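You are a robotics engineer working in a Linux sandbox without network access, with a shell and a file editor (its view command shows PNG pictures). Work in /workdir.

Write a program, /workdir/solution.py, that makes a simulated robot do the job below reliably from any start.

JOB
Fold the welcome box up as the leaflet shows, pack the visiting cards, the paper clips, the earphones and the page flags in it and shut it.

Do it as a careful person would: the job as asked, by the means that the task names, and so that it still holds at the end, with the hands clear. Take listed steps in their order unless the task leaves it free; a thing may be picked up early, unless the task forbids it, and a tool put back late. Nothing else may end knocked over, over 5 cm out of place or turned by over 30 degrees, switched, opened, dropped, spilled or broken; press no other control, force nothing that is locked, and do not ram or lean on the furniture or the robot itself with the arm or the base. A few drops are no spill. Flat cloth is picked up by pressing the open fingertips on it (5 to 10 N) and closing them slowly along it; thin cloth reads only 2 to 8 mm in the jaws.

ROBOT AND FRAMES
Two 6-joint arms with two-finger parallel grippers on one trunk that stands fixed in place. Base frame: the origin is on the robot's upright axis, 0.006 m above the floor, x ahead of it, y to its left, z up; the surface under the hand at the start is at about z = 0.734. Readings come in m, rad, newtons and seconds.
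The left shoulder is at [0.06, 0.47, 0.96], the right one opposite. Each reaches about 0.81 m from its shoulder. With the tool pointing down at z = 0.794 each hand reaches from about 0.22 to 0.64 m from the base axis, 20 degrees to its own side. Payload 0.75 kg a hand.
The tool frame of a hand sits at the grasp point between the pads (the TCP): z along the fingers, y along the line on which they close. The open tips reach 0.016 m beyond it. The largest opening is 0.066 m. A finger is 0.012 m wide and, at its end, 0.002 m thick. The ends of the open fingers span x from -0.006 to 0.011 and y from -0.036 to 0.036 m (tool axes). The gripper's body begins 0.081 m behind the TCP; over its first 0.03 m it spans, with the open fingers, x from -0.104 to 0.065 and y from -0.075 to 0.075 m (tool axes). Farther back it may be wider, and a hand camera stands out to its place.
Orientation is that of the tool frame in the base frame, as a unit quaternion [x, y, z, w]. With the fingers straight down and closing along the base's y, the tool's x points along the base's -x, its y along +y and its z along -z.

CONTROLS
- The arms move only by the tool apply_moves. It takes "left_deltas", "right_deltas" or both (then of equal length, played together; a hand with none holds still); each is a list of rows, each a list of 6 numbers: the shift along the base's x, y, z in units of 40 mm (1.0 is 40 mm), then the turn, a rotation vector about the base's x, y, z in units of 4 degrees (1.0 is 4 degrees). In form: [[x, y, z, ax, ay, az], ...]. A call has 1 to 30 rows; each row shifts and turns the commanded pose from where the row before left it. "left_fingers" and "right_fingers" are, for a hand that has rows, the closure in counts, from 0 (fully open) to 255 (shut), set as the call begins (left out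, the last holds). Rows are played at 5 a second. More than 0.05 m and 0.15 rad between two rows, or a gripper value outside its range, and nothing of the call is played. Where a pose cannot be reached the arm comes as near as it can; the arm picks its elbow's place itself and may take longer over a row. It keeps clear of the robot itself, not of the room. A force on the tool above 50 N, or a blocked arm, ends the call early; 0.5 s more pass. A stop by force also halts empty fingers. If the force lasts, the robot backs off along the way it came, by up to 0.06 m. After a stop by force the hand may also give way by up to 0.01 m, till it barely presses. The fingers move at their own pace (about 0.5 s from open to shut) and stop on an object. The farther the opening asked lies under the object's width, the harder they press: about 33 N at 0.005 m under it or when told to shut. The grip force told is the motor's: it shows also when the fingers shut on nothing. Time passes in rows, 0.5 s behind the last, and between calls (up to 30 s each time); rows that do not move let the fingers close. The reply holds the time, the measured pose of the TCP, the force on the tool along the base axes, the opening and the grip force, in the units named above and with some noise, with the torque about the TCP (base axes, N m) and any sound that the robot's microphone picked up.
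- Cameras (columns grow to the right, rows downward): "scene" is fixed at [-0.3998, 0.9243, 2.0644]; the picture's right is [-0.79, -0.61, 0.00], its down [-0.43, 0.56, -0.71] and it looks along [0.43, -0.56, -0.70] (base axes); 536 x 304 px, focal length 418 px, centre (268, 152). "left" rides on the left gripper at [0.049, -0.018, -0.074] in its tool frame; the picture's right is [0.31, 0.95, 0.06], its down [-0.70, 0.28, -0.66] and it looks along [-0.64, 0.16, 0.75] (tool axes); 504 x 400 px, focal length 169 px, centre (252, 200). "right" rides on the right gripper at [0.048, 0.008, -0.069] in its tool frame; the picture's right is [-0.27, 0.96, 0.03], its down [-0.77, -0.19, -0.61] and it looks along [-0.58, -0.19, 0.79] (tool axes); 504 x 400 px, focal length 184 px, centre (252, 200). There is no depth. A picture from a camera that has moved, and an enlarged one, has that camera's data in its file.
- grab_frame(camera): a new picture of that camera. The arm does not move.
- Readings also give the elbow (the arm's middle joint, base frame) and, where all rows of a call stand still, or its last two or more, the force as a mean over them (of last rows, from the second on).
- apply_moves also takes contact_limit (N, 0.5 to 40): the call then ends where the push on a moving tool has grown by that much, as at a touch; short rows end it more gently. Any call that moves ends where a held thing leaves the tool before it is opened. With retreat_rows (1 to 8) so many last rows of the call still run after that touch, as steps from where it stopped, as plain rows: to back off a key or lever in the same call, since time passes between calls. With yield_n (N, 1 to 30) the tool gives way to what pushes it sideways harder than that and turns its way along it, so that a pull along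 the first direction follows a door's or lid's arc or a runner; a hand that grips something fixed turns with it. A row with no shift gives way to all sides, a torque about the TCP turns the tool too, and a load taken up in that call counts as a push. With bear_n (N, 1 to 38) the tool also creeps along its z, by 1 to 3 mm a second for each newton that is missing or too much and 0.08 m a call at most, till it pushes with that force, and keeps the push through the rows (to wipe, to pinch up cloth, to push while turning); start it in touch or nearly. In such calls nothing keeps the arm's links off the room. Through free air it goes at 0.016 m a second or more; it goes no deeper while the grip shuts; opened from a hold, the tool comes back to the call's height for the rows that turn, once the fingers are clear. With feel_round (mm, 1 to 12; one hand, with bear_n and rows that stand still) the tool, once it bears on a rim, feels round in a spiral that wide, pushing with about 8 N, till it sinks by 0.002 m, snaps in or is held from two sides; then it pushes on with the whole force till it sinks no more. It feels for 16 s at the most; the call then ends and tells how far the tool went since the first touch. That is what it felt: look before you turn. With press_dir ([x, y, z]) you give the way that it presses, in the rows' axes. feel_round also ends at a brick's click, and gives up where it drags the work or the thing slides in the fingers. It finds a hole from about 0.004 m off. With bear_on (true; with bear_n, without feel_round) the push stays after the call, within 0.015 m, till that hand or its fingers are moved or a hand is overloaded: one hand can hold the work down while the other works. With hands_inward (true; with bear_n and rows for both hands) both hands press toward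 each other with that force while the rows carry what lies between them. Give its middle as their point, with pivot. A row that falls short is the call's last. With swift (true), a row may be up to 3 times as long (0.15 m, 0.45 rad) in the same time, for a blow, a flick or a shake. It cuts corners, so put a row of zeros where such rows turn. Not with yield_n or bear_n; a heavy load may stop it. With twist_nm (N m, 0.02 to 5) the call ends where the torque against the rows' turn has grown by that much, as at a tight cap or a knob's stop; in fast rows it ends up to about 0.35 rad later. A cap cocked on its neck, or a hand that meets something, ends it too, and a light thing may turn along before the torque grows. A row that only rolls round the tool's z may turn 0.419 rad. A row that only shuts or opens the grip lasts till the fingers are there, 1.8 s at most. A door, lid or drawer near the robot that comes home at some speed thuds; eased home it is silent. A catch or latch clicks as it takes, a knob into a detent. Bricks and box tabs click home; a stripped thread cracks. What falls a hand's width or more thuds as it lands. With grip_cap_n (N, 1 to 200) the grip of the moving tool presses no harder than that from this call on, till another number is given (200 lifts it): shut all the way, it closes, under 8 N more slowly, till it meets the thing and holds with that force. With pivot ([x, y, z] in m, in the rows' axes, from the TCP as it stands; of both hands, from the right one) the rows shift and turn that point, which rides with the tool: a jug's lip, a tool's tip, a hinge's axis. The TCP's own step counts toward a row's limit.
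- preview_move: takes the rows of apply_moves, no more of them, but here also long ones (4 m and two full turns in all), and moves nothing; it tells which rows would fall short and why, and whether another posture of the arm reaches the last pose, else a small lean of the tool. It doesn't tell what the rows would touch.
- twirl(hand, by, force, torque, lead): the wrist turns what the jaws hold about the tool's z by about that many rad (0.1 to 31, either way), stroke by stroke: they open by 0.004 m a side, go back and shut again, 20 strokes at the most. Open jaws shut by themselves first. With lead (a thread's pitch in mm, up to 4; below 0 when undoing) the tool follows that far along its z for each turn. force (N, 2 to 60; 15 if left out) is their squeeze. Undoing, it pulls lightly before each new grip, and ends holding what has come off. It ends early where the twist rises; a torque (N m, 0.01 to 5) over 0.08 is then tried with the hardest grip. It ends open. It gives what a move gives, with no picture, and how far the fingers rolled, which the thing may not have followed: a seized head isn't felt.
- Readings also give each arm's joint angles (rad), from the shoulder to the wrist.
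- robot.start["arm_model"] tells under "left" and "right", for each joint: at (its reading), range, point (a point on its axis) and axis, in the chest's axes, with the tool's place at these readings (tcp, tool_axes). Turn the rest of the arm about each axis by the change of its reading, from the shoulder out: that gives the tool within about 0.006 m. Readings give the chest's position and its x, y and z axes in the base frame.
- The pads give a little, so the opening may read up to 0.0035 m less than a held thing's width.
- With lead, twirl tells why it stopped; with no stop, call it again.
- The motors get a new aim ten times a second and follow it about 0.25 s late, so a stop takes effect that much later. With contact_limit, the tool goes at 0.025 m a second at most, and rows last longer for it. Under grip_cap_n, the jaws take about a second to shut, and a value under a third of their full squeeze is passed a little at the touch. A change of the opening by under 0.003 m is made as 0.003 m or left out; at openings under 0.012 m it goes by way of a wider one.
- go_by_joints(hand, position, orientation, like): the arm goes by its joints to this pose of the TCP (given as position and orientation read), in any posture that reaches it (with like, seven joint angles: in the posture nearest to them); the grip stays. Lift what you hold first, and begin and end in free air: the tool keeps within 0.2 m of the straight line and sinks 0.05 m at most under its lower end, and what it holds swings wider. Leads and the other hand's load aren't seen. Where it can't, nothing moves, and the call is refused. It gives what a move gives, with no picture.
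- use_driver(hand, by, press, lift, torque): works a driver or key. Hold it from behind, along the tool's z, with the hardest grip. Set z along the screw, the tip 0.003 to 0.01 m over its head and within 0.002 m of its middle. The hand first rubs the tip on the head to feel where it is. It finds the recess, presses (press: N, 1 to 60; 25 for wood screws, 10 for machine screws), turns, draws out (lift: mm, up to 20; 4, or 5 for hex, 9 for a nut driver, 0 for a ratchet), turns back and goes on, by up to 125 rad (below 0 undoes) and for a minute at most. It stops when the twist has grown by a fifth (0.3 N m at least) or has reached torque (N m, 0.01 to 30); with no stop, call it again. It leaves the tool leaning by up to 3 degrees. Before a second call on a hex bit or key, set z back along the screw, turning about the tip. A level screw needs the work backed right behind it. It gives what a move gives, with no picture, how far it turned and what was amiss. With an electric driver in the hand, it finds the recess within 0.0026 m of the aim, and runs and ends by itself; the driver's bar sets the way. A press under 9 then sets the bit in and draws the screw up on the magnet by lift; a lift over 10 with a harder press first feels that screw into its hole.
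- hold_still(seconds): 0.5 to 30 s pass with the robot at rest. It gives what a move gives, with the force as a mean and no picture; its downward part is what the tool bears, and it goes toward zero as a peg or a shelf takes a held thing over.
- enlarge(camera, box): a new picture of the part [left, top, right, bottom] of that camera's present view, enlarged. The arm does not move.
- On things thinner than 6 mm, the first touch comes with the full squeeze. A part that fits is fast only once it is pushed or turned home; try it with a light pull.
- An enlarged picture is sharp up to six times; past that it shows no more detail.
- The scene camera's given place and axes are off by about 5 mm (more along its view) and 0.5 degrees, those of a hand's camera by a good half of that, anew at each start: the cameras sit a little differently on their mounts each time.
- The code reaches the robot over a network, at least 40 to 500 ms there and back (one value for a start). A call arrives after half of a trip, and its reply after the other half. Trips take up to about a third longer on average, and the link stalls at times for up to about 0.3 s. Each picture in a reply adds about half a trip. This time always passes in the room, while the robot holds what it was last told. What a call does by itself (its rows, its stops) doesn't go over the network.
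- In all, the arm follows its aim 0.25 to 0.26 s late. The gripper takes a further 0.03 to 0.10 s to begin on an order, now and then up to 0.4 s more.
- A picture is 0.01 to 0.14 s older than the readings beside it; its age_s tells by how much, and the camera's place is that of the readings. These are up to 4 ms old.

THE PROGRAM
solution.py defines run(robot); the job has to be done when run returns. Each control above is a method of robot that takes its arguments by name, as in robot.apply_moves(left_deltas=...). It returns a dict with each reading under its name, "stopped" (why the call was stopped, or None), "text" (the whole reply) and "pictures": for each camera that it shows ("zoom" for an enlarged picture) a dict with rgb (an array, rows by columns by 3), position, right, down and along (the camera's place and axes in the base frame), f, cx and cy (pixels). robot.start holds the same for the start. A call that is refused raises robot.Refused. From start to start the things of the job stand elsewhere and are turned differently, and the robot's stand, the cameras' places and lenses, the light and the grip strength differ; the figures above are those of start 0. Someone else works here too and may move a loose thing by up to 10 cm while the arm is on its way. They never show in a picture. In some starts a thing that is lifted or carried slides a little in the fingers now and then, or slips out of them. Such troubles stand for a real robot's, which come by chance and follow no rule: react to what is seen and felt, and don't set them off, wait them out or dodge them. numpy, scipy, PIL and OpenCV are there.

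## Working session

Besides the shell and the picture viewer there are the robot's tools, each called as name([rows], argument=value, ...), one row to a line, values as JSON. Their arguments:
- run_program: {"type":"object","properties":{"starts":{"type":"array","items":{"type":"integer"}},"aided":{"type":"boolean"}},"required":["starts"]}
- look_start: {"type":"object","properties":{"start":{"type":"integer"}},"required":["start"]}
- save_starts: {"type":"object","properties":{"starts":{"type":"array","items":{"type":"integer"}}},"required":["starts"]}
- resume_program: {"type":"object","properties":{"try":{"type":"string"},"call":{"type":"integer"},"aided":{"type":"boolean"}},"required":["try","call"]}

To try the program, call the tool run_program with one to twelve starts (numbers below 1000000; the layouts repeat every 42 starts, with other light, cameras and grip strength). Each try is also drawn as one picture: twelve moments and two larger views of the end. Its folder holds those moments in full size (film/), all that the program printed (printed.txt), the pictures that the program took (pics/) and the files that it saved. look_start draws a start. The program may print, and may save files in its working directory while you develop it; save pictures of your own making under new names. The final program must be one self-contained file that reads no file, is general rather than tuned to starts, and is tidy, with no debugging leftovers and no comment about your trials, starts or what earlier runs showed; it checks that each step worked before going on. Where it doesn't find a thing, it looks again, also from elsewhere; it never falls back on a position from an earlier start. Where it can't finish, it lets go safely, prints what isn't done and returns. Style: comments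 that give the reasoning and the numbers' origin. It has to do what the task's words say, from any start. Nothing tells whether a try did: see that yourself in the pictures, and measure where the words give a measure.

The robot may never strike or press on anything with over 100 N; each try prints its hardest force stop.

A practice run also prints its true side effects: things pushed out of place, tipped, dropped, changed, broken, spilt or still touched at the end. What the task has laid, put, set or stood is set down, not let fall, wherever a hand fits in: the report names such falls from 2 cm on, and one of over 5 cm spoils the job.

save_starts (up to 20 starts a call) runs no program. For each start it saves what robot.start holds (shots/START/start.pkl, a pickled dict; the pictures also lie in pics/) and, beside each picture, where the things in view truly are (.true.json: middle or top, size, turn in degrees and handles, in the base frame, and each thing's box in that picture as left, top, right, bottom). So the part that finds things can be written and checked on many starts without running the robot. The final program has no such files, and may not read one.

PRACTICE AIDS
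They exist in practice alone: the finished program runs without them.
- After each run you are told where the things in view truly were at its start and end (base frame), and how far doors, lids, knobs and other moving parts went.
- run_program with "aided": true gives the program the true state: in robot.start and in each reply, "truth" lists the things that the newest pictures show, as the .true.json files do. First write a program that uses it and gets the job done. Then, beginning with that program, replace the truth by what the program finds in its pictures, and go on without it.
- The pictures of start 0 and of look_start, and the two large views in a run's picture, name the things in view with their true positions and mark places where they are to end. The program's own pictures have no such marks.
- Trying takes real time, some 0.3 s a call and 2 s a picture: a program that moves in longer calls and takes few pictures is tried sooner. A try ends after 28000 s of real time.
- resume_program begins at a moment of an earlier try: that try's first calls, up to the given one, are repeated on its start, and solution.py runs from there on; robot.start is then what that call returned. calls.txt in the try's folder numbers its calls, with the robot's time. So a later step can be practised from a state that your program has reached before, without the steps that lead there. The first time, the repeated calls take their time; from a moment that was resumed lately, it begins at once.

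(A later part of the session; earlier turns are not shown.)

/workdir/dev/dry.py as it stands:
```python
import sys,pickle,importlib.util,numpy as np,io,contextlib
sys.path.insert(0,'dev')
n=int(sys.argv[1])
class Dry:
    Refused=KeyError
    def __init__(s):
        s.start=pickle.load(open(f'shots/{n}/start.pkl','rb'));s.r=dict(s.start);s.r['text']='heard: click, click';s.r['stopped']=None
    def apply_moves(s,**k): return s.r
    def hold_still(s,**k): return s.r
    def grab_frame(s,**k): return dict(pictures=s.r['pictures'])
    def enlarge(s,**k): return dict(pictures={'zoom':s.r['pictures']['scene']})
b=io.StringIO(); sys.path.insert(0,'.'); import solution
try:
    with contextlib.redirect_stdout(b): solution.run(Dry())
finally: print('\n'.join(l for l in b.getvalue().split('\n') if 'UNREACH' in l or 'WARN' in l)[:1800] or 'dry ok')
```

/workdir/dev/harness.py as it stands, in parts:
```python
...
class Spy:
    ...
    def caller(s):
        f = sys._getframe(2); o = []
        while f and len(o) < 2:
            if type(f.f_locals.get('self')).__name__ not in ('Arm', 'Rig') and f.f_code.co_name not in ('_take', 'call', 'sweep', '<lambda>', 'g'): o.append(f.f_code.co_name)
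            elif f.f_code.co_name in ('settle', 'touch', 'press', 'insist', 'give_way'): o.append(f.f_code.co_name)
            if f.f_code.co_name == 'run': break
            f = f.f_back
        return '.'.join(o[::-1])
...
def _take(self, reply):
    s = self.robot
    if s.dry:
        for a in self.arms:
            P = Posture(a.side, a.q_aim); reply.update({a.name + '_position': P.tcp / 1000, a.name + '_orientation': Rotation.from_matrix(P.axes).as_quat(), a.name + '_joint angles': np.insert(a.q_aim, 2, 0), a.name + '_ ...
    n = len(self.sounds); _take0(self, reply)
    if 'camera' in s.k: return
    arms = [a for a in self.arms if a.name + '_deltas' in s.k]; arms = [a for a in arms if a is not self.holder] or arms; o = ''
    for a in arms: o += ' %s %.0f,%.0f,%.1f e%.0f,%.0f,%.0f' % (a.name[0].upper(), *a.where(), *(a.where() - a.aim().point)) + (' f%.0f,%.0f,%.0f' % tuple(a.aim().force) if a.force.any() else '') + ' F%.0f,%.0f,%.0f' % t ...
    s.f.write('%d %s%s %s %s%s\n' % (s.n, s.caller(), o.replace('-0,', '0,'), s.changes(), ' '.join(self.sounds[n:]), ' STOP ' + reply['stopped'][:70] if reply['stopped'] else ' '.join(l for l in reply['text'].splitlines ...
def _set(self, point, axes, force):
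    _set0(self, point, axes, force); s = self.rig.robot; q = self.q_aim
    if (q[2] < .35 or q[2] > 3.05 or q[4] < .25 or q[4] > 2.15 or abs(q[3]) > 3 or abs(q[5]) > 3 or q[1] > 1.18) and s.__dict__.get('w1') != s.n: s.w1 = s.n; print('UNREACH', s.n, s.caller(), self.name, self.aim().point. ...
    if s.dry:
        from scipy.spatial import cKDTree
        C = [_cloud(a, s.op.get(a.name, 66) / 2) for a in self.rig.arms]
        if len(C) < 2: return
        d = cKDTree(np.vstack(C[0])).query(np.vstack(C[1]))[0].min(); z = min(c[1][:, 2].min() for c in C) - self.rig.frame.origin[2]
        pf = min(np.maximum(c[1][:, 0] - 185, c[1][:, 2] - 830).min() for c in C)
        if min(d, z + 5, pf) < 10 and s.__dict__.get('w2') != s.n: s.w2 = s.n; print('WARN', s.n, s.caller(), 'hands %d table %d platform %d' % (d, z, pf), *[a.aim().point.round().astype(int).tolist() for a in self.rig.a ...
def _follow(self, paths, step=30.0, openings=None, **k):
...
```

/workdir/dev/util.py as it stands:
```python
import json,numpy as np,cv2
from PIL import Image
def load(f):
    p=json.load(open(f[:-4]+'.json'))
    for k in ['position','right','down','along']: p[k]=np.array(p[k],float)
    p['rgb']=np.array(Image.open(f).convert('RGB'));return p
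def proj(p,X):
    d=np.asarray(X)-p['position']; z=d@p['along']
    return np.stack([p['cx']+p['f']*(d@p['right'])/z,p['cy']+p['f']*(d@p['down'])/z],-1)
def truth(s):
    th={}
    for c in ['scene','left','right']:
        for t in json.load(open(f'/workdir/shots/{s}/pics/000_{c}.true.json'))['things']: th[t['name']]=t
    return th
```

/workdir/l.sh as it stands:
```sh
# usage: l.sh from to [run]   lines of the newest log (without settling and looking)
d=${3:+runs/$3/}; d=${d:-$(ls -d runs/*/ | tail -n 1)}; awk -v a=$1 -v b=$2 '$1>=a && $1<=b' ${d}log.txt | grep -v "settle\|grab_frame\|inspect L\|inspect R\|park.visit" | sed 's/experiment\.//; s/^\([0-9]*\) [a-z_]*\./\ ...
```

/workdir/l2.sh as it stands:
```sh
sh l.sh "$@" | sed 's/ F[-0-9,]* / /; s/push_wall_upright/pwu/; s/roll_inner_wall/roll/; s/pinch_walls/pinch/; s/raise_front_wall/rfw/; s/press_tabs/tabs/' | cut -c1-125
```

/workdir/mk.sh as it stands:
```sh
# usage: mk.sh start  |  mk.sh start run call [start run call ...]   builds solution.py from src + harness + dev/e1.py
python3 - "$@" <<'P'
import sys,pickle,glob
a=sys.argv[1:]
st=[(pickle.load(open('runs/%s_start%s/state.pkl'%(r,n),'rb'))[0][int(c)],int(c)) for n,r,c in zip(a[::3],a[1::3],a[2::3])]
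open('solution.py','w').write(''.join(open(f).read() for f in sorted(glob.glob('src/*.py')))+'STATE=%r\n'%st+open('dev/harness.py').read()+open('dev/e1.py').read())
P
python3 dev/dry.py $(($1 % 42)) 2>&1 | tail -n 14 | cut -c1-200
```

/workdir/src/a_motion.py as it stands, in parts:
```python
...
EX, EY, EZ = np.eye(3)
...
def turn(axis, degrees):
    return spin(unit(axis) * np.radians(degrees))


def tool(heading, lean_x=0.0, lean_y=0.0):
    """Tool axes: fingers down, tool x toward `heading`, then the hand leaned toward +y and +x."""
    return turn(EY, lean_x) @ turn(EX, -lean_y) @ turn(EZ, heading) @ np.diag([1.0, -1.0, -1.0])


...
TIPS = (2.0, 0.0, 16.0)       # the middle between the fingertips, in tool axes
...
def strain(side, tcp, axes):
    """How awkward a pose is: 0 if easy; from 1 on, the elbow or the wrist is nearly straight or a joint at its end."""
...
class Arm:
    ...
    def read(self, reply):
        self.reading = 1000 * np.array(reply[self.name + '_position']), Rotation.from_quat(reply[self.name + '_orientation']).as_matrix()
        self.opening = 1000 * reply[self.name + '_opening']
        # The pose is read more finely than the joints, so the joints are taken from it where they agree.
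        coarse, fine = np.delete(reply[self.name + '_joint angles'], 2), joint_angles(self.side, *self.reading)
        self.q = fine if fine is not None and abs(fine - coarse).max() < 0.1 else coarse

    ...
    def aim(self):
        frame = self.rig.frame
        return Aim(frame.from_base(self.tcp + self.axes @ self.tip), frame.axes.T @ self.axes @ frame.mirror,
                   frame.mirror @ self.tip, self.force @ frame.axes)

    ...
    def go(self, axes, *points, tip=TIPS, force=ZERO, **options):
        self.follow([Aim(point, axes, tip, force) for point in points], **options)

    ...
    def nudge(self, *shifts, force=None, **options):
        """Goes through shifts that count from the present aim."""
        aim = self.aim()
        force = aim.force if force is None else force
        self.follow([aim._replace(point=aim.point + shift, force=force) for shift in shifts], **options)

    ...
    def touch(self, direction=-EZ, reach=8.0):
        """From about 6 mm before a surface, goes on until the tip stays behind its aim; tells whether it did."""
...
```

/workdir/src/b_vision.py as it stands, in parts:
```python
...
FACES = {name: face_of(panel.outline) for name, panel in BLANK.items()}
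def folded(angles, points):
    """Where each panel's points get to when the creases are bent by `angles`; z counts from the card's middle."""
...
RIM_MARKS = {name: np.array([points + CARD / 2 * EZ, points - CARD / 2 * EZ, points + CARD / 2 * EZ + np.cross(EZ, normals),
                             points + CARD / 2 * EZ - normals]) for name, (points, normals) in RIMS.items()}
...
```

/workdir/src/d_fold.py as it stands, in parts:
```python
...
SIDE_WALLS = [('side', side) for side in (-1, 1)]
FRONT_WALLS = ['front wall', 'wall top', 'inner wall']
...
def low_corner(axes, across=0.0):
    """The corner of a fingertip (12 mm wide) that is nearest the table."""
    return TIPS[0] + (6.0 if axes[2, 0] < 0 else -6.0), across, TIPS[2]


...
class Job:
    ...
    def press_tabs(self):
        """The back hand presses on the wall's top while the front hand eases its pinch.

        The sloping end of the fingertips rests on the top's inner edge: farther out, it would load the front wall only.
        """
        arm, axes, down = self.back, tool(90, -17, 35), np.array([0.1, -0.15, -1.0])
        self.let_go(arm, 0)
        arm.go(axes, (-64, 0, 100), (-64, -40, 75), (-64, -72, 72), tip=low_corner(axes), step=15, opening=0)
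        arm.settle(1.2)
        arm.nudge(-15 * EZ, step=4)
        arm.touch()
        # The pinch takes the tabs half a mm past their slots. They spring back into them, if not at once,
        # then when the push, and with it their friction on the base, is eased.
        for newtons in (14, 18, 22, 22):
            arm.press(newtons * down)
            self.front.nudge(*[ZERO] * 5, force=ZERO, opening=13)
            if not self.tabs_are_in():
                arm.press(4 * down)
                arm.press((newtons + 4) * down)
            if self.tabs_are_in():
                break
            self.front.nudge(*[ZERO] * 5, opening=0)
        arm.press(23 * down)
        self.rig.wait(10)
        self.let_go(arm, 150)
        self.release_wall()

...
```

resume_program(try="068_start16", call=277, aided=true)

```text
start 16: the program ran to its end; ended at 683 s after 32 calls; force stops 0; side effects: welcome front is still touched; welcome inner is still touched; picture: runs/069_start16/film.png
truly, at the start (base frame, m): welcome box middle [0.366, -0.017, 0.749], turned -2.0 degrees; visiting cards middle [0.567, 0.383, 0.758], turned -18.0 degrees; welcome box inside top [0.366, -0.015, 0.751], turned -2.0 degrees; paper clips middle [0.58, -0.365, 0.757], turned 79.0 degrees; earphones middle [0.421, -0.372, 0.759], turned 132.0 degrees; page flags middle [0.61, 0.256, 0.756], turned 101.0 degrees; welcome box back wall middle [0.371, 0.089, 0.749], turned to -0.0 degrees (shut 90.0, open 0.0); welcome box left back ear middle [0.26, 0.093, 0.749], turned to 0.0 degrees (shut 90.0, open 0.0); welcome box lid middle [0.375, 0.19, 0.749], turned to 0.0 degrees (shut 90.0, open 0.0); welcome box left lid wing middle [0.274, 0.197, 0.749], turned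 to 0.0 degrees (shut 90.0, open 0.0); welcome box left side middle [0.255, -0.013, 0.749], turned to 0.0 degrees (shut 90.0, open 0.0); welcome box right back ear middle [0.482, 0.084, 0.749], turned to 0.0 degrees (shut 90.0, open 0.0); welcome box right lid wing middle [0.476, 0.189, 0.749], turned to 0.0 degrees (shut 90.0, open 0.0); welcome box lid flap middle [0.379, 0.286, 0.749], turned to 0.0 degrees (shut 90.0, open 0.0); welcome box inner wall middle [0.36, -0.179, 0.749], turned to 0.0 degrees (shut 90.0, open 0.0); welcome box wall top middle [0.361, -0.151, 0.749], turned to -0.0 degrees (shut 90.0, open 0.0)
truly, at the end (base frame, m): welcome box middle [0.402, -0.012, 0.829], turned 0.0 degrees; visiting cards middle [0.567, 0.383, 0.758], turned -18.0 degrees; welcome box inside top [0.401, -0.01, 0.83], turned 0.0 degrees; paper clips middle [0.58, -0.365, 0.757], turned 79.0 degrees; earphones middle [0.421, -0.372, 0.759], turned 132.0 degrees; page flags middle [0.61, 0.256, 0.756], turned 101.0 degrees; welcome box right front ear middle [0.449, -0.087, 0.877], turned to 89.3 degrees (shut 90.0, open 0.0); welcome box inner wall middle [0.391, -0.073, 0.867], turned to 91.5 degrees (shut 90.0, open 0.0); welcome box front wall middle [0.393, -0.092, 0.86], turned to 87.3 degrees (shut 90.0, open 0.0); welcome box wall top middle [0.386, -0.088, 0.885], turned to 55.3 degrees (shut 90.0, open 0.0); welcome box left back ear middle [0.338, 0.074, 0.829], turned to 78.1 degrees (shut 90.0, open 0.0); welcome box right side middle [0.479, -0.009, 0.876], turned to 87.6 degrees (shut 90.0, open 0.0); welcome box back wall middle [0.404, 0.094, 0.818], turned to -1.9 degrees (shut 90.0, open 0.0); welcome box left front ear middle [0.337, -0.088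, 0.845], turned to 89.3 degrees (shut 90.0, open 0.0); welcome box lid middle [0.407, 0.194, 0.804], turned to -0.7 degrees (shut 90.0, open 0.0); welcome box right back ear middle [0.455, 0.075, 0.861], turned to 77.9 degrees (shut 90.0, open 0.0)
truly, parts that move: welcome box back wall turns from 90 (shut) to 0 (open) degrees: -0 at the start, -1.9 to 0.4 on the way, -1.9 at the end; welcome box left back ear turns from 90 (shut) to 0 (open) degrees: 0 at the start, 0 to 132.1 on the way, 78.1 at the end; welcome box lid turns from 90 (shut) to 0 (open) degrees: 0 at the start, -0.7 to 0 on the way, -0.7 at the end; welcome box left lid wing turns from 90 (shut) to 0 (open) degrees: 0 at the start, 0 to 0 on the way, 0 at the end; welcome box left side turns from 90 (shut) to 0 (open) degrees: 0 at the start, 0 to 133 on the way, 87.6 at the end; welcome box right back ear turns from 90 (shut) to 0 (open) degrees: 0 at the start, 0 to 131.9 on the way, 77.9 at the end; welcome box right lid wing turns from 90 (shut) to 0 (open) degrees: 0 at the start, 0 to 0 on the way, 0 at the end; welcome box lid flap turns from 90 (shut) to 0 (open) degrees: 0 at the start, 0 to 0 on the way, 0 at the end
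UNREACH 289 press_tabs.press left [-66. -58.  32.] [1.07, 0.71, 1.57, 0.32, 0.22, -0.94]
UNREACH 291 press_tabs.press left [-64. -55.  30.] [1.06, 0.71, 1.59, 0.36, 0.21, -0.98]
UNREACH 292 press_tabs.press left [-63. -54.  29.] [1.06, 0.71, 1.58, 0.37, 0.21, -0.99]
UNREACH 294 press_tabs.press left [-60. -47.  25.] [1.05, 0.71, 1.61, 0.45, 0.19, -1.09]
UNREACH 296 press_tabs.press left [-62. -29.   3.] [1.03, 0.72, 1.69, 0.86, 0.13, -1.51]
UNREACH 297 press_tabs.press left [-59. -28.   3.] [1.02, 0.72, 1.68, 0.87, 0.14, -1.53]
UNREACH 299 press_tabs.press left [-60. -26.   3.] [1.02, 0.72, 1.69, 0.9, 0.13, -1.56]
UNREACH 301 press_tabs.press left [-60. -26.   3.] [1.02, 0.72, 1.69, 0.9, 0.13, -1.56]
UNREACH 302 press_tabs.press left [-59. -26.   4.] [1.02, 0.72, 1.69, 0.88, 0.14, -1.54]
UNREACH 304 press_tabs.press left [-59. -25.   3.] [1.02, 0.71, 1.7, 0.92, 0.13, -1.58]
UNREACH 306 press_tabs.let_go left [-59. -25.   3.] [1.02, 0.71, 1.7, 0.92, 0.13, -1.58]
```

```bash
cd /workdir && cut -c1-330 runs/069_start16/log.txt | head -5;  sh l2.sh 283 330
```

```text
278 press_tabs.let_go L 2,77,145.1 e0,2,-4 F0,0,5 LS91 RS92 LF90 RF90 LB78 RB78 FW90 WT66 IW114 tab-75.6,3.5 box-2,-2,0 left joints allow a turn about the tool's z of: [1.047, -5.061]
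279 experiment.press_tabs L -66,-70,66.7 e-2,2,-5 F3,-7,-1 w0.0  box-2,-1,0 left joints allow a turn about the tool's z of: [2.269, -0.349]
280 press_tabs.settle L -64,-70,66.3 e0,2,-6 F4,-7,-1 tab-75.5,3.5 left joints allow a turn about the tool's z of: [2.269, -0.349]
281 press_tabs.settle L -65,-71,68.9 e-1,1,-3 F3,-6,0  left joints allow a turn about the tool's z of: [2.269, -0.349]
282 press_tabs.settle L -64,-72,71.7 e0,0,-0 F3,-6,-1  left joints allow a turn about the tool's z of: [2.269, -0.349]
283 tabs L -65,-73,60.2 e-1,-1,3 tab-75.6,3.5 left joints allow a turn about the tool's z of: [2.269, -0.524]
284 touch L -65,-73,50.8 e-1,-1,3 left joints allow a turn about the tool's z of: [2.269, -3.84]
285 press L -66,-70,49.2 e0,3,-2 f1,-2,-14 left joints allow a turn about the tool's z of: [2.269, -3.84]
286 tabs R 36,-77,5.3 e1,2,-0 w13.2 LS88 RS88 WT70 IW107 tab-72.5,3.2 box-2,-2,0 right joints allow a turn about the tool's z
287 press L -65,-71,49.2 e0,-1,1 f0,-1,-4 IW108 tab-73.3,3.2 box-3,0,1 left joints allow a turn about the tool's z of: [2.269
288 press L -66,-67,46.2 e-1,4,-3 f2,-3,-18 left joints allow a turn about the tool's z of: [2.269, -3.84]
289 tabs R 36,-77,5.4 e2,2,-0 w8.0 WT72 tab-75.6,2.9 right joints allow a turn about the tool's z of: [2.094, -3.84]
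290 press L -64,-56,31.2 e3,3,-1 f2,-3,-18 left joints allow a turn about the tool's z of: [2.094, -4.014]
291 tabs R 35,-75,5.4 e0,3,-0 w12.8 WT68 IW107 tab-72.0,3.5 box-4,0,1 right joints allow a turn about the tool's z of: [2.094
292 press L -63,-54,29.5 e1,1,-0 f0,-1,-4 tab-71.7,3.5 left joints allow a turn about the tool's z of: [2.094, -4.014]
293 press L -60,-48,25.7 e3,6,-4 f2,-3,-22 tab-71.8,3.5 left joints allow a turn about the tool's z of: [2.094, -4.014]
294 tabs R 34,-75,5.2 e-1,4,-0 w8.8 WT72 IW109 tab-75.5,3.0 box-6,2,1 right joints allow a turn about the tool's z of: [2.094
295 press L -56,-39,19.4 e4,8,-5 f2,-3,-22 WT71 box-7,2,2 left joints allow a turn about the tool's z of: [1.92, -4.189]
296 tabs R 28,-70,5.4 e-7,9,-0 w13.2 WT68 IW108 tab-72.0,3.5 box-17,3,3 right joints allow a turn about the tool's z of: [2.0
297 press L -59,-28,3.2 e3,1,0 f0,-1,-4 tab-71.9,3.6 box-17,2,3 left joints allow a turn about the tool's z of: [1.571, -4.71
298 press L -60,-26,2.8 e0,1,-0 f3,-4,-26 IW109 tab-72.6,3.5 box-17,3,3 left joints allow a turn about the tool's z of: [1.57
299 tabs R 29,-71,4.8 e-6,8,-1 w8.4 WT69 IW111 tab-75.5,3.2 right joints allow a turn about the tool's z of: [2.094, -3.84]
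300 press L -60,-26,2.8 e0,0,0 f2,-3,-22 tab-75.6,3.2 left joints allow a turn about the tool's z of: [1.571, -4.712]
301 tabs R 29,-70,5.3 e-6,8,-0 w12.8 WT70 IW107 tab-73.0,3.3 right joints allow a turn about the tool's z of: [2.094, -3.84]
302 press L -59,-26,3.6 e1,0,1 f0,-1,-4 left joints allow a turn about the tool's z of: [1.571, -4.712]
303 press L -59,-25,3.1 e0,1,-0 f3,-4,-26 left joints allow a turn about the tool's z of: [1.571, -4.538]
304 tabs R 28,-71,5.5 e-7,8,-0 w8.4 WT71 IW109 tab-75.6,3.0 box-17,3,2 right joints allow a turn about the tool's z of: [2.09
305 press L -60,-25,3.2 e0,0,0 f2,-3,-23 tab-75.5,3.0 box-17,4,2 left joints allow a turn about the tool's z of: [1.571, -4.7
306 tabs tab-75.6,3.0 
307 let_go L -57,126,116.7 e3,1,4 left joints allow a turn about the tool's z of: [1.222, -4.887]
308 release_wall R 32,-72,5.2 e-3,7,-0 w36.4 LF89 RF89 FW87 WT58 IW89 tab-49.1,14.3 box-14,-9,2 right joints allow a turn abo
309 release_wall R 32,-77,101.1 e-3,2,-5 WT55 IW92 BW-2 LID-1 tab-49.5,14.3 box-5,-14,1 tilt17 right joints allow a turn abou
```

```bash
cd /workdir && python3 - <<'EOF'
h=open('dev/harness.py').read()
h=h.replace("'heard', 'truth')))[:260]","'heard', 'truth')) and 'joints allow' not in l)[:200]")
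h=h.replace("s.w1 = s.n; print('UNREACH', s.n, s.caller(), self.name, self.aim().point.round(), q.round(2).tolist())","s.w1 = s.n; print(s.n, 'UNREACH', s.caller(), self.name, self.aim().point.round(), q.round(2).tolist(), file=sys.stdout if s.dry else s.f)")
open('dev/harness.py','w').write(h)
EOF
cat > dev/t9.py <<'EOF'
exec(open('dev/env.py').read())
from scipy.spatial import cKDTree
def _box(x0, x1, y0, y1, z0, z1, st=6):
    g = np.stack(np.meshgrid(*[np.linspace(a, b, int(abs(b - a) / st) + 2) for a, b in ((x0, x1), (y0, y1), (z0, z1))], indexing='ij'), -1)
    m = np.ones(g.shape[:3], bool); m[1:-1, 1:-1, 1:-1] = False
    return g[m]
B = np.vstack([_box(-18, 20, -75, 75, -98, -72), _box(38, 72, -30, 30, -105, -65), _box(-112, -36, -23, 23, -135, -95), _box(-36, 22, -35, 35, -200, -100)])
def F(o): return np.array([(x,sg*y,16-s) for s in range(0,89,4) for y in (o+.1*s,o+min(.47*s,17+.3*(s-36),25.5)) for sg in(1,-1) for x in np.linspace(max(-2-.36*s,-26),min(8+.3*s,28),6)])
A={n:90 for n in FRONT_WALLS+SIDE_WALLS+[('front ear',1),('front ear',-1)]}; A.update({('back ear',1):78,('back ear',-1):78})
W=cKDTree(np.vstack([folded(A,RIM_MARKS)[0],folded(A,FACES)])); O=np.array([406,0,740.])
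out=[]
for xr,lr in product((38,48,56),(0,-6)):
  aR=tool(180,lr); tR=np.array([xr,-78,4])-aR@TIPS; R=cKDTree(tR+np.vstack([B,F(6)])@aR.T)
  for xl,yaw,hd in product((-30,-40,-50,-60),(-10,0,10,20),(0,180)):
    a=turn(EZ,yaw)@tool(hd,0,67); tip=np.array([2,8.5*np.sign(-a[2,1]),-2]); t=np.array([xl,-76,52])-a@tip
    d=R.query(t+np.vstack([B,F(0)])@a.T)[0].min(); w=W.query(t+B@a.T)[0].min()
    out.append((round(min(d,w+5)),round(d),round(w),xr,lr,xl,yaw,hd,round(strain(1,O+t,a),2),round(strain(-1,O+tR,aR),2)))
for o in sorted(out)[::-1][:14]: print(*o)
EOF
python3 dev/t9.py
```

```text
11 11 15 56 0 -50 0 0 0.0 0.0
10 15 5 56 0 -60 0 0 0.0 0.0
10 13 5 48 0 -60 0 0 0.0 0.0
10 10 5 56 -6 -60 0 0 0.0 0.0
8 31 3 56 0 -60 20 180 0.71 0.0
8 24 3 56 0 -60 10 0 0.14 0.0
8 23 3 48 0 -60 20 180 0.71 0.0
8 21 3 56 -6 -60 20 180 0.71 0.0
8 19 3 48 0 -60 10 0 0.14 0.0
8 17 3 56 -6 -60 10 0 0.14 0.0
8 13 3 48 -6 -60 20 180 0.71 0.0
8 13 3 38 0 -60 20 180 0.71 0.0
8 9 3 48 -6 -60 10 0 0.14 0.0
8 9 3 38 0 -60 10 0 0.14 0.0
```

```bash
cd /workdir && python3 - <<'EOF'
s=open('src/d_fold.py').read()
s=s.replace("The sloping end of the fingertips rests on the top's inner edge: farther out, it would load the front wall only.","The fingertips' 12 mm edge lies level across the top, so that it neither slides off nor misses the inner wall.")
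s=s.replace("tool(90, -17, 35), np.array([0.1, -0.15, -1.0])","tool(90, -27, 4), -EZ")
s=s.replace("arm.go(axes, (-64, 0, 100), (-64, -40, 75), (-64, -72, 72), tip=low_corner(axes), step=15, opening=0)","arm.go(axes, (-60, 30, 100), (-60, -30, 75), (-60, -76, 70), step=15, opening=0)").replace("arm.nudge(-15 * EZ, step=4)\n        arm.touch()","arm.nudge(-10 * EZ, step=4)\n        arm.touch()")
open('src/d_fold.py','w').write(s)
EOF
sed -i 's/if min(d, z + 5, pf) < 10/if min(d - 25, z + 5, pf) < 10/' dev/harness.py; sh mk.sh 16 068 277; sed -i 's/if min(d - 25, z + 5, pf) < 10/if min(d, z + 5, pf) < 10/' dev/harness.py
```

```text
WARN 277 press_tabs.let_go hands 28 table 76 platform 148 [1, 76, 99] [35, -79, 6]
WARN 278 experiment.press_tabs hands 31 table 86 platform 51 [-60, -18, 80] [35, -79, 6]
WARN 280 experiment.press_tabs hands 25 table 86 platform 46 [-60, -76, 67] [35, -79, 6]
WARN 281 experiment.press_tabs hands 25 table 86 platform 42 [-60, -76, 54] [35, -79, 6]
WARN 282 press_tabs.press hands 25 table 86 platform 42 [-60, -76, 54] [35, -79, 6]
WARN 283 experiment.press_tabs hands 25 table 86 platform 42 [-60, -76, 54] [35, -79, 6]
WARN 284 press_tabs.press hands 25 table 86 platform 42 [-60, -76, 54] [35, -79, 6]
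WARN 286 press_tabs.let_go hands 25 table 86 platform 42 [-60, -76, 54] [35, -79, 6]
```

resume_program(try="068_start16", call=277, aided=true)

```text
start 16: the program ran to its end; ended at 675 s after 33 calls; force stops 0; side effects: welcome front is still touched; welcome inner is still touched; picture: runs/070_start16/film.png
truly, at the start (base frame, m): welcome box middle [0.366, -0.017, 0.749], turned -2.0 degrees; visiting cards middle [0.567, 0.383, 0.758], turned -18.0 degrees; welcome box inside top [0.366, -0.015, 0.751], turned -2.0 degrees; paper clips middle [0.58, -0.365, 0.757], turned 79.0 degrees; earphones middle [0.421, -0.372, 0.759], turned 132.0 degrees; page flags middle [0.61, 0.256, 0.756], turned 101.0 degrees; welcome box back wall middle [0.371, 0.089, 0.749], turned to -0.0 degrees (shut 90.0, open 0.0); welcome box left back ear middle [0.26, 0.093, 0.749], turned to 0.0 degrees (shut 90.0, open 0.0); welcome box lid middle [0.375, 0.19, 0.749], turned to 0.0 degrees (shut 90.0, open 0.0); welcome box left lid wing middle [0.274, 0.197, 0.749], turned to 0.0 degrees (shut 90.0, open 0.0); welcome box left side middle [0.255, -0.013, 0.749], turned to 0.0 degrees (shut 90.0, open 0.0); welcome box right back ear middle [0.482, 0.084, 0.749], turned to 0.0 degrees (shut 90.0, open 0.0); welcome box right lid wing middle [0.476, 0.189, 0.749], turned to 0.0 degrees (shut 90.0, open 0.0); welcome box lid flap middle [0.379, 0.286, 0.749], turned to 0.0 degrees (shut 90.0, open 0.0); welcome box inner wall middle [0.36, -0.179, 0.749], turned to 0.0 degrees (shut 90.0, open 0.0); welcome box wall top middle [0.361, -0.151, 0.749], turned to -0.0 degrees (shut 90.0, open 0.0)
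truly, at the end (base frame, m): welcome box middle [0.401, -0.012, 0.843], turned -1.0 degrees; visiting cards middle [0.567, 0.383, 0.758], turned -18.0 degrees; welcome box inside top [0.401, -0.011, 0.844], turned -1.0 degrees; paper clips middle [0.58, -0.365, 0.757], turned 79.0 degrees; earphones middle [0.421, -0.372, 0.759], turned 132.0 degrees; page flags middle [0.61, 0.256, 0.756], turned 101.0 degrees; welcome box right front ear middle [0.458, -0.09, 0.872], turned to 89.3 degrees (shut 90.0, open 0.0); welcome box inner wall middle [0.4, -0.075, 0.879], turned to 89.2 degrees (shut 90.0, open 0.0); welcome box front wall middle [0.4, -0.094, 0.871], turned to 87.0 degrees (shut 90.0, open 0.0); welcome box wall top middle [0.4, -0.091, 0.897], turned to 55.7 degrees (shut 90.0, open 0.0); welcome box back wall middle [0.402, 0.094, 0.837], turned to -1.7 degrees (shut 90.0, open 0.0); welcome box left back ear middle [0.341, 0.073, 0.864], turned to 78.0 degrees (shut 90.0, open 0.0); welcome box lid middle [0.403, 0.195, 0.829], turned to -0.6 degrees (shut 90.0, open 0.0); welcome box right side middle [0.488, -0.012, 0.868], turned to 87.6 degrees (shut 90.0, open 0.0); welcome box left lid wing middle [0.302, 0.199, 0.828], turned to 0.2 degrees (shut 90.0, open 0.0); welcome box right back ear middle [0.462, 0.072, 0.865], turned to 77.9 degrees (shut 90.0, open 0.0)
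truly, parts that move: welcome box back wall turns from 90 (shut) to 0 (open) degrees: -0 at the start, -1.7 to 0.1 on the way, -1.7 at the end; welcome box left back ear turns from 90 (shut) to 0 (open) degrees: 0 at the start, 0 to 87.6 on the way, 78 at the end; welcome box lid turns from 90 (shut) to 0 (open) degrees: 0 at the start, -0.6 to 0 on the way, -0.6 at the end; welcome box left lid wing turns from 90 (shut) to 0 (open) degrees: 0 at the start, 0 to 0.2 on the way, 0.2 at the end; welcome box left side turns from 90 (shut) to 0 (open) degrees: 0 at the start, 0 to 91.9 on the way, 87.6 at the end; welcome box right back ear turns from 90 (shut) to 0 (open) degrees: 0 at the start, 0 to 87 on the way, 77.9 at the end; welcome box right lid wing turns from 90 (shut) to 0 (open) degrees: 0 at the start, 0 to 0 on the way, 0 at the end; welcome box lid flap turns from 90 (shut) to 0 (open) degrees: 0 at the start, 0 to 0 on the way, 0 at the end
```

```bash
cd /workdir && sh l.sh 278 330
```

```text
278 let_go L 1,77,144.8 e0,1,-5 F0,0,5 LS91 RS92 RF90 LB78 RB78 FW90 WT66 IW114 tab-75.6,3.5 box-2,-2,0 
279 press_tabs L -62,-74,65.9 e-2,2,-4 F4,-12,-0 w0.0 tab-75.5,3.5 box-2,-1,0 
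284 press_tabs L -60,-76,64.0 e0,0,4 F0,1,-2 tab-75.6,3.5 
285 touch L -60,-78,57.0 e0,-2,6 F1,2,-3 
286 press L -60,-73,53.7 e0,4,-3 f0,0,-14 F0,-2,-12 tab-75.5,3.5 
287 press_tabs R 35,-77,5.7 e0,1,0 F8,7,-3 w13.2 LS88 RS88 WT69 IW107 tab-72.1,3.3 
288 press L -58,-71,53.6 e2,2,0 f0,0,-4 F0,2,3 IW106 tab-71.1,3.5 box-2,-2,0 
289 press L -60,-55,29.5 e-3,16,-24 f0,0,-18 F-1,1,-6 
290 press_tabs R 35,-77,5.8 e0,2,0 F-3,-3,-7 w8.4 WT71 IW109 tab-75.6,3.0 box-2,0,1 
291 press L -55,-50,26.8 e5,4,-2 f0,0,-18 F-7,13,-9 
292 press_tabs R 34,-76,5.4 e0,3,-0 F4,4,-2 w13.6 WT68 IW108 tab-72.4,3.4 box-3,0,0 
293 press L -53,-47,25.3 e2,3,-1 f0,0,-4 F1,0,4 WT67 tab-71.6,3.6 box-3,-1,0 
294 press L -51,-44,22.8 e2,3,-2 f0,0,-22 F-6,12,-18 tab-71.5,3.6 
295 press_tabs R 34,-76,5.7 e-1,3,-0 F1,0,-2 w8.0 WT72 tab-75.6,2.9 box-4,1,1 
296 press L -49,-39,20.4 e1,3,-2 f0,0,-22 F-5,11,-11 
297 press_tabs R 33,-75,5.3 e-2,4,-0 F4,4,-3 w13.6 WT69 tab-72.8,3.4 box-4,1,0 
298 press L -44,-32,18.0 e5,6,-1 f0,0,-4 F-1,1,4 WT68 tab-71.8,3.5 box-6,0,0 
299 press L -38,-14,2.8 e6,17,-15 f0,0,-26 F-6,5,-16 
300 press_tabs R 32,-76,4.7 e-2,3,-1 F1,1,-3 w8.4 WT70 IW110 tab-75.6,3.1 box-6,1,0 
301 press L -37,-14,2.8 e1,0,0 f0,0,-22 F-5,13,-8 tab-75.7,3.1 
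302 press_tabs R 33,-74,4.9 e-2,5,-1 F1,1,-4 w13.6 WT67 IW108 tab-71.3,3.7 
303 press L -34,-12,3.7 e3,2,1 f0,0,-4 F-1,2,3 WT69 IW107 tab-71.5,3.5 box-6,1,1 
304 press L -34,-10,2.9 e1,1,-1 f0,0,-26 F-4,9,-20 tab-71.4,3.5 
305 press_tabs R 34,-75,4.5 e-1,3,-1 F0,1,-2 w8.4 IW111 tab-75.6,3.2 
306 press L -34,-10,3.0 e0,0,0 f0,0,-23 F-5,11,-8 
307 press_tabs tab-75.6,3.3 box-6,2,1 
308 let_go L -27,142,119.0 e7,2,6 F-3,5,2 tab-75.5,3.3 
309 release_wall R 34,-75,4.7 e-1,3,-1 F0,0,-1 w35.6 RF89 FW87 WT58 IW89 tab-49.6,13.8 box-5,-10,0 
310 release_wall R 32,-78,101.7 e-2,0,-4 F1,-1,5 WT56 BW-2 LID-1 tab-48.2,15.4 box-6,-14,0 tilt3 
```

```bash
cd /workdir && wc -l src/*.py && cat mk.sh && cat dev/e1.py
```

```text
  389 src/a_motion.py
  313 src/b_vision.py
  110 src/c_eyes.py
  617 src/d_fold.py
  215 src/e_pack.py
    4 src/f_main.py
 1648 total
# usage: mk.sh start  |  mk.sh start run call [start run call ...]   builds solution.py from src + harness + dev/e1.py
python3 - "$@" <<'P'
import sys,pickle,glob
a=sys.argv[1:]
st=[(pickle.load(open('runs/%s_start%s/state.pkl'%(r,n),'rb'))[0][int(c)],int(c)) for n,r,c in zip(a[::3],a[1::3],a[2::3])]
open('solution.py','w').write(''.join(open(f).read() for f in sorted(glob.glob('src/*.py')))+'STATE=%r\n'%st+open('dev/harness.py').read()+open('dev/e1.py').read())
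P
python3 dev/dry.py $(($1 % 42)) 2>&1 | tail -n 14 | cut -c1-200
def experiment(job):
    job.press_tabs()
```

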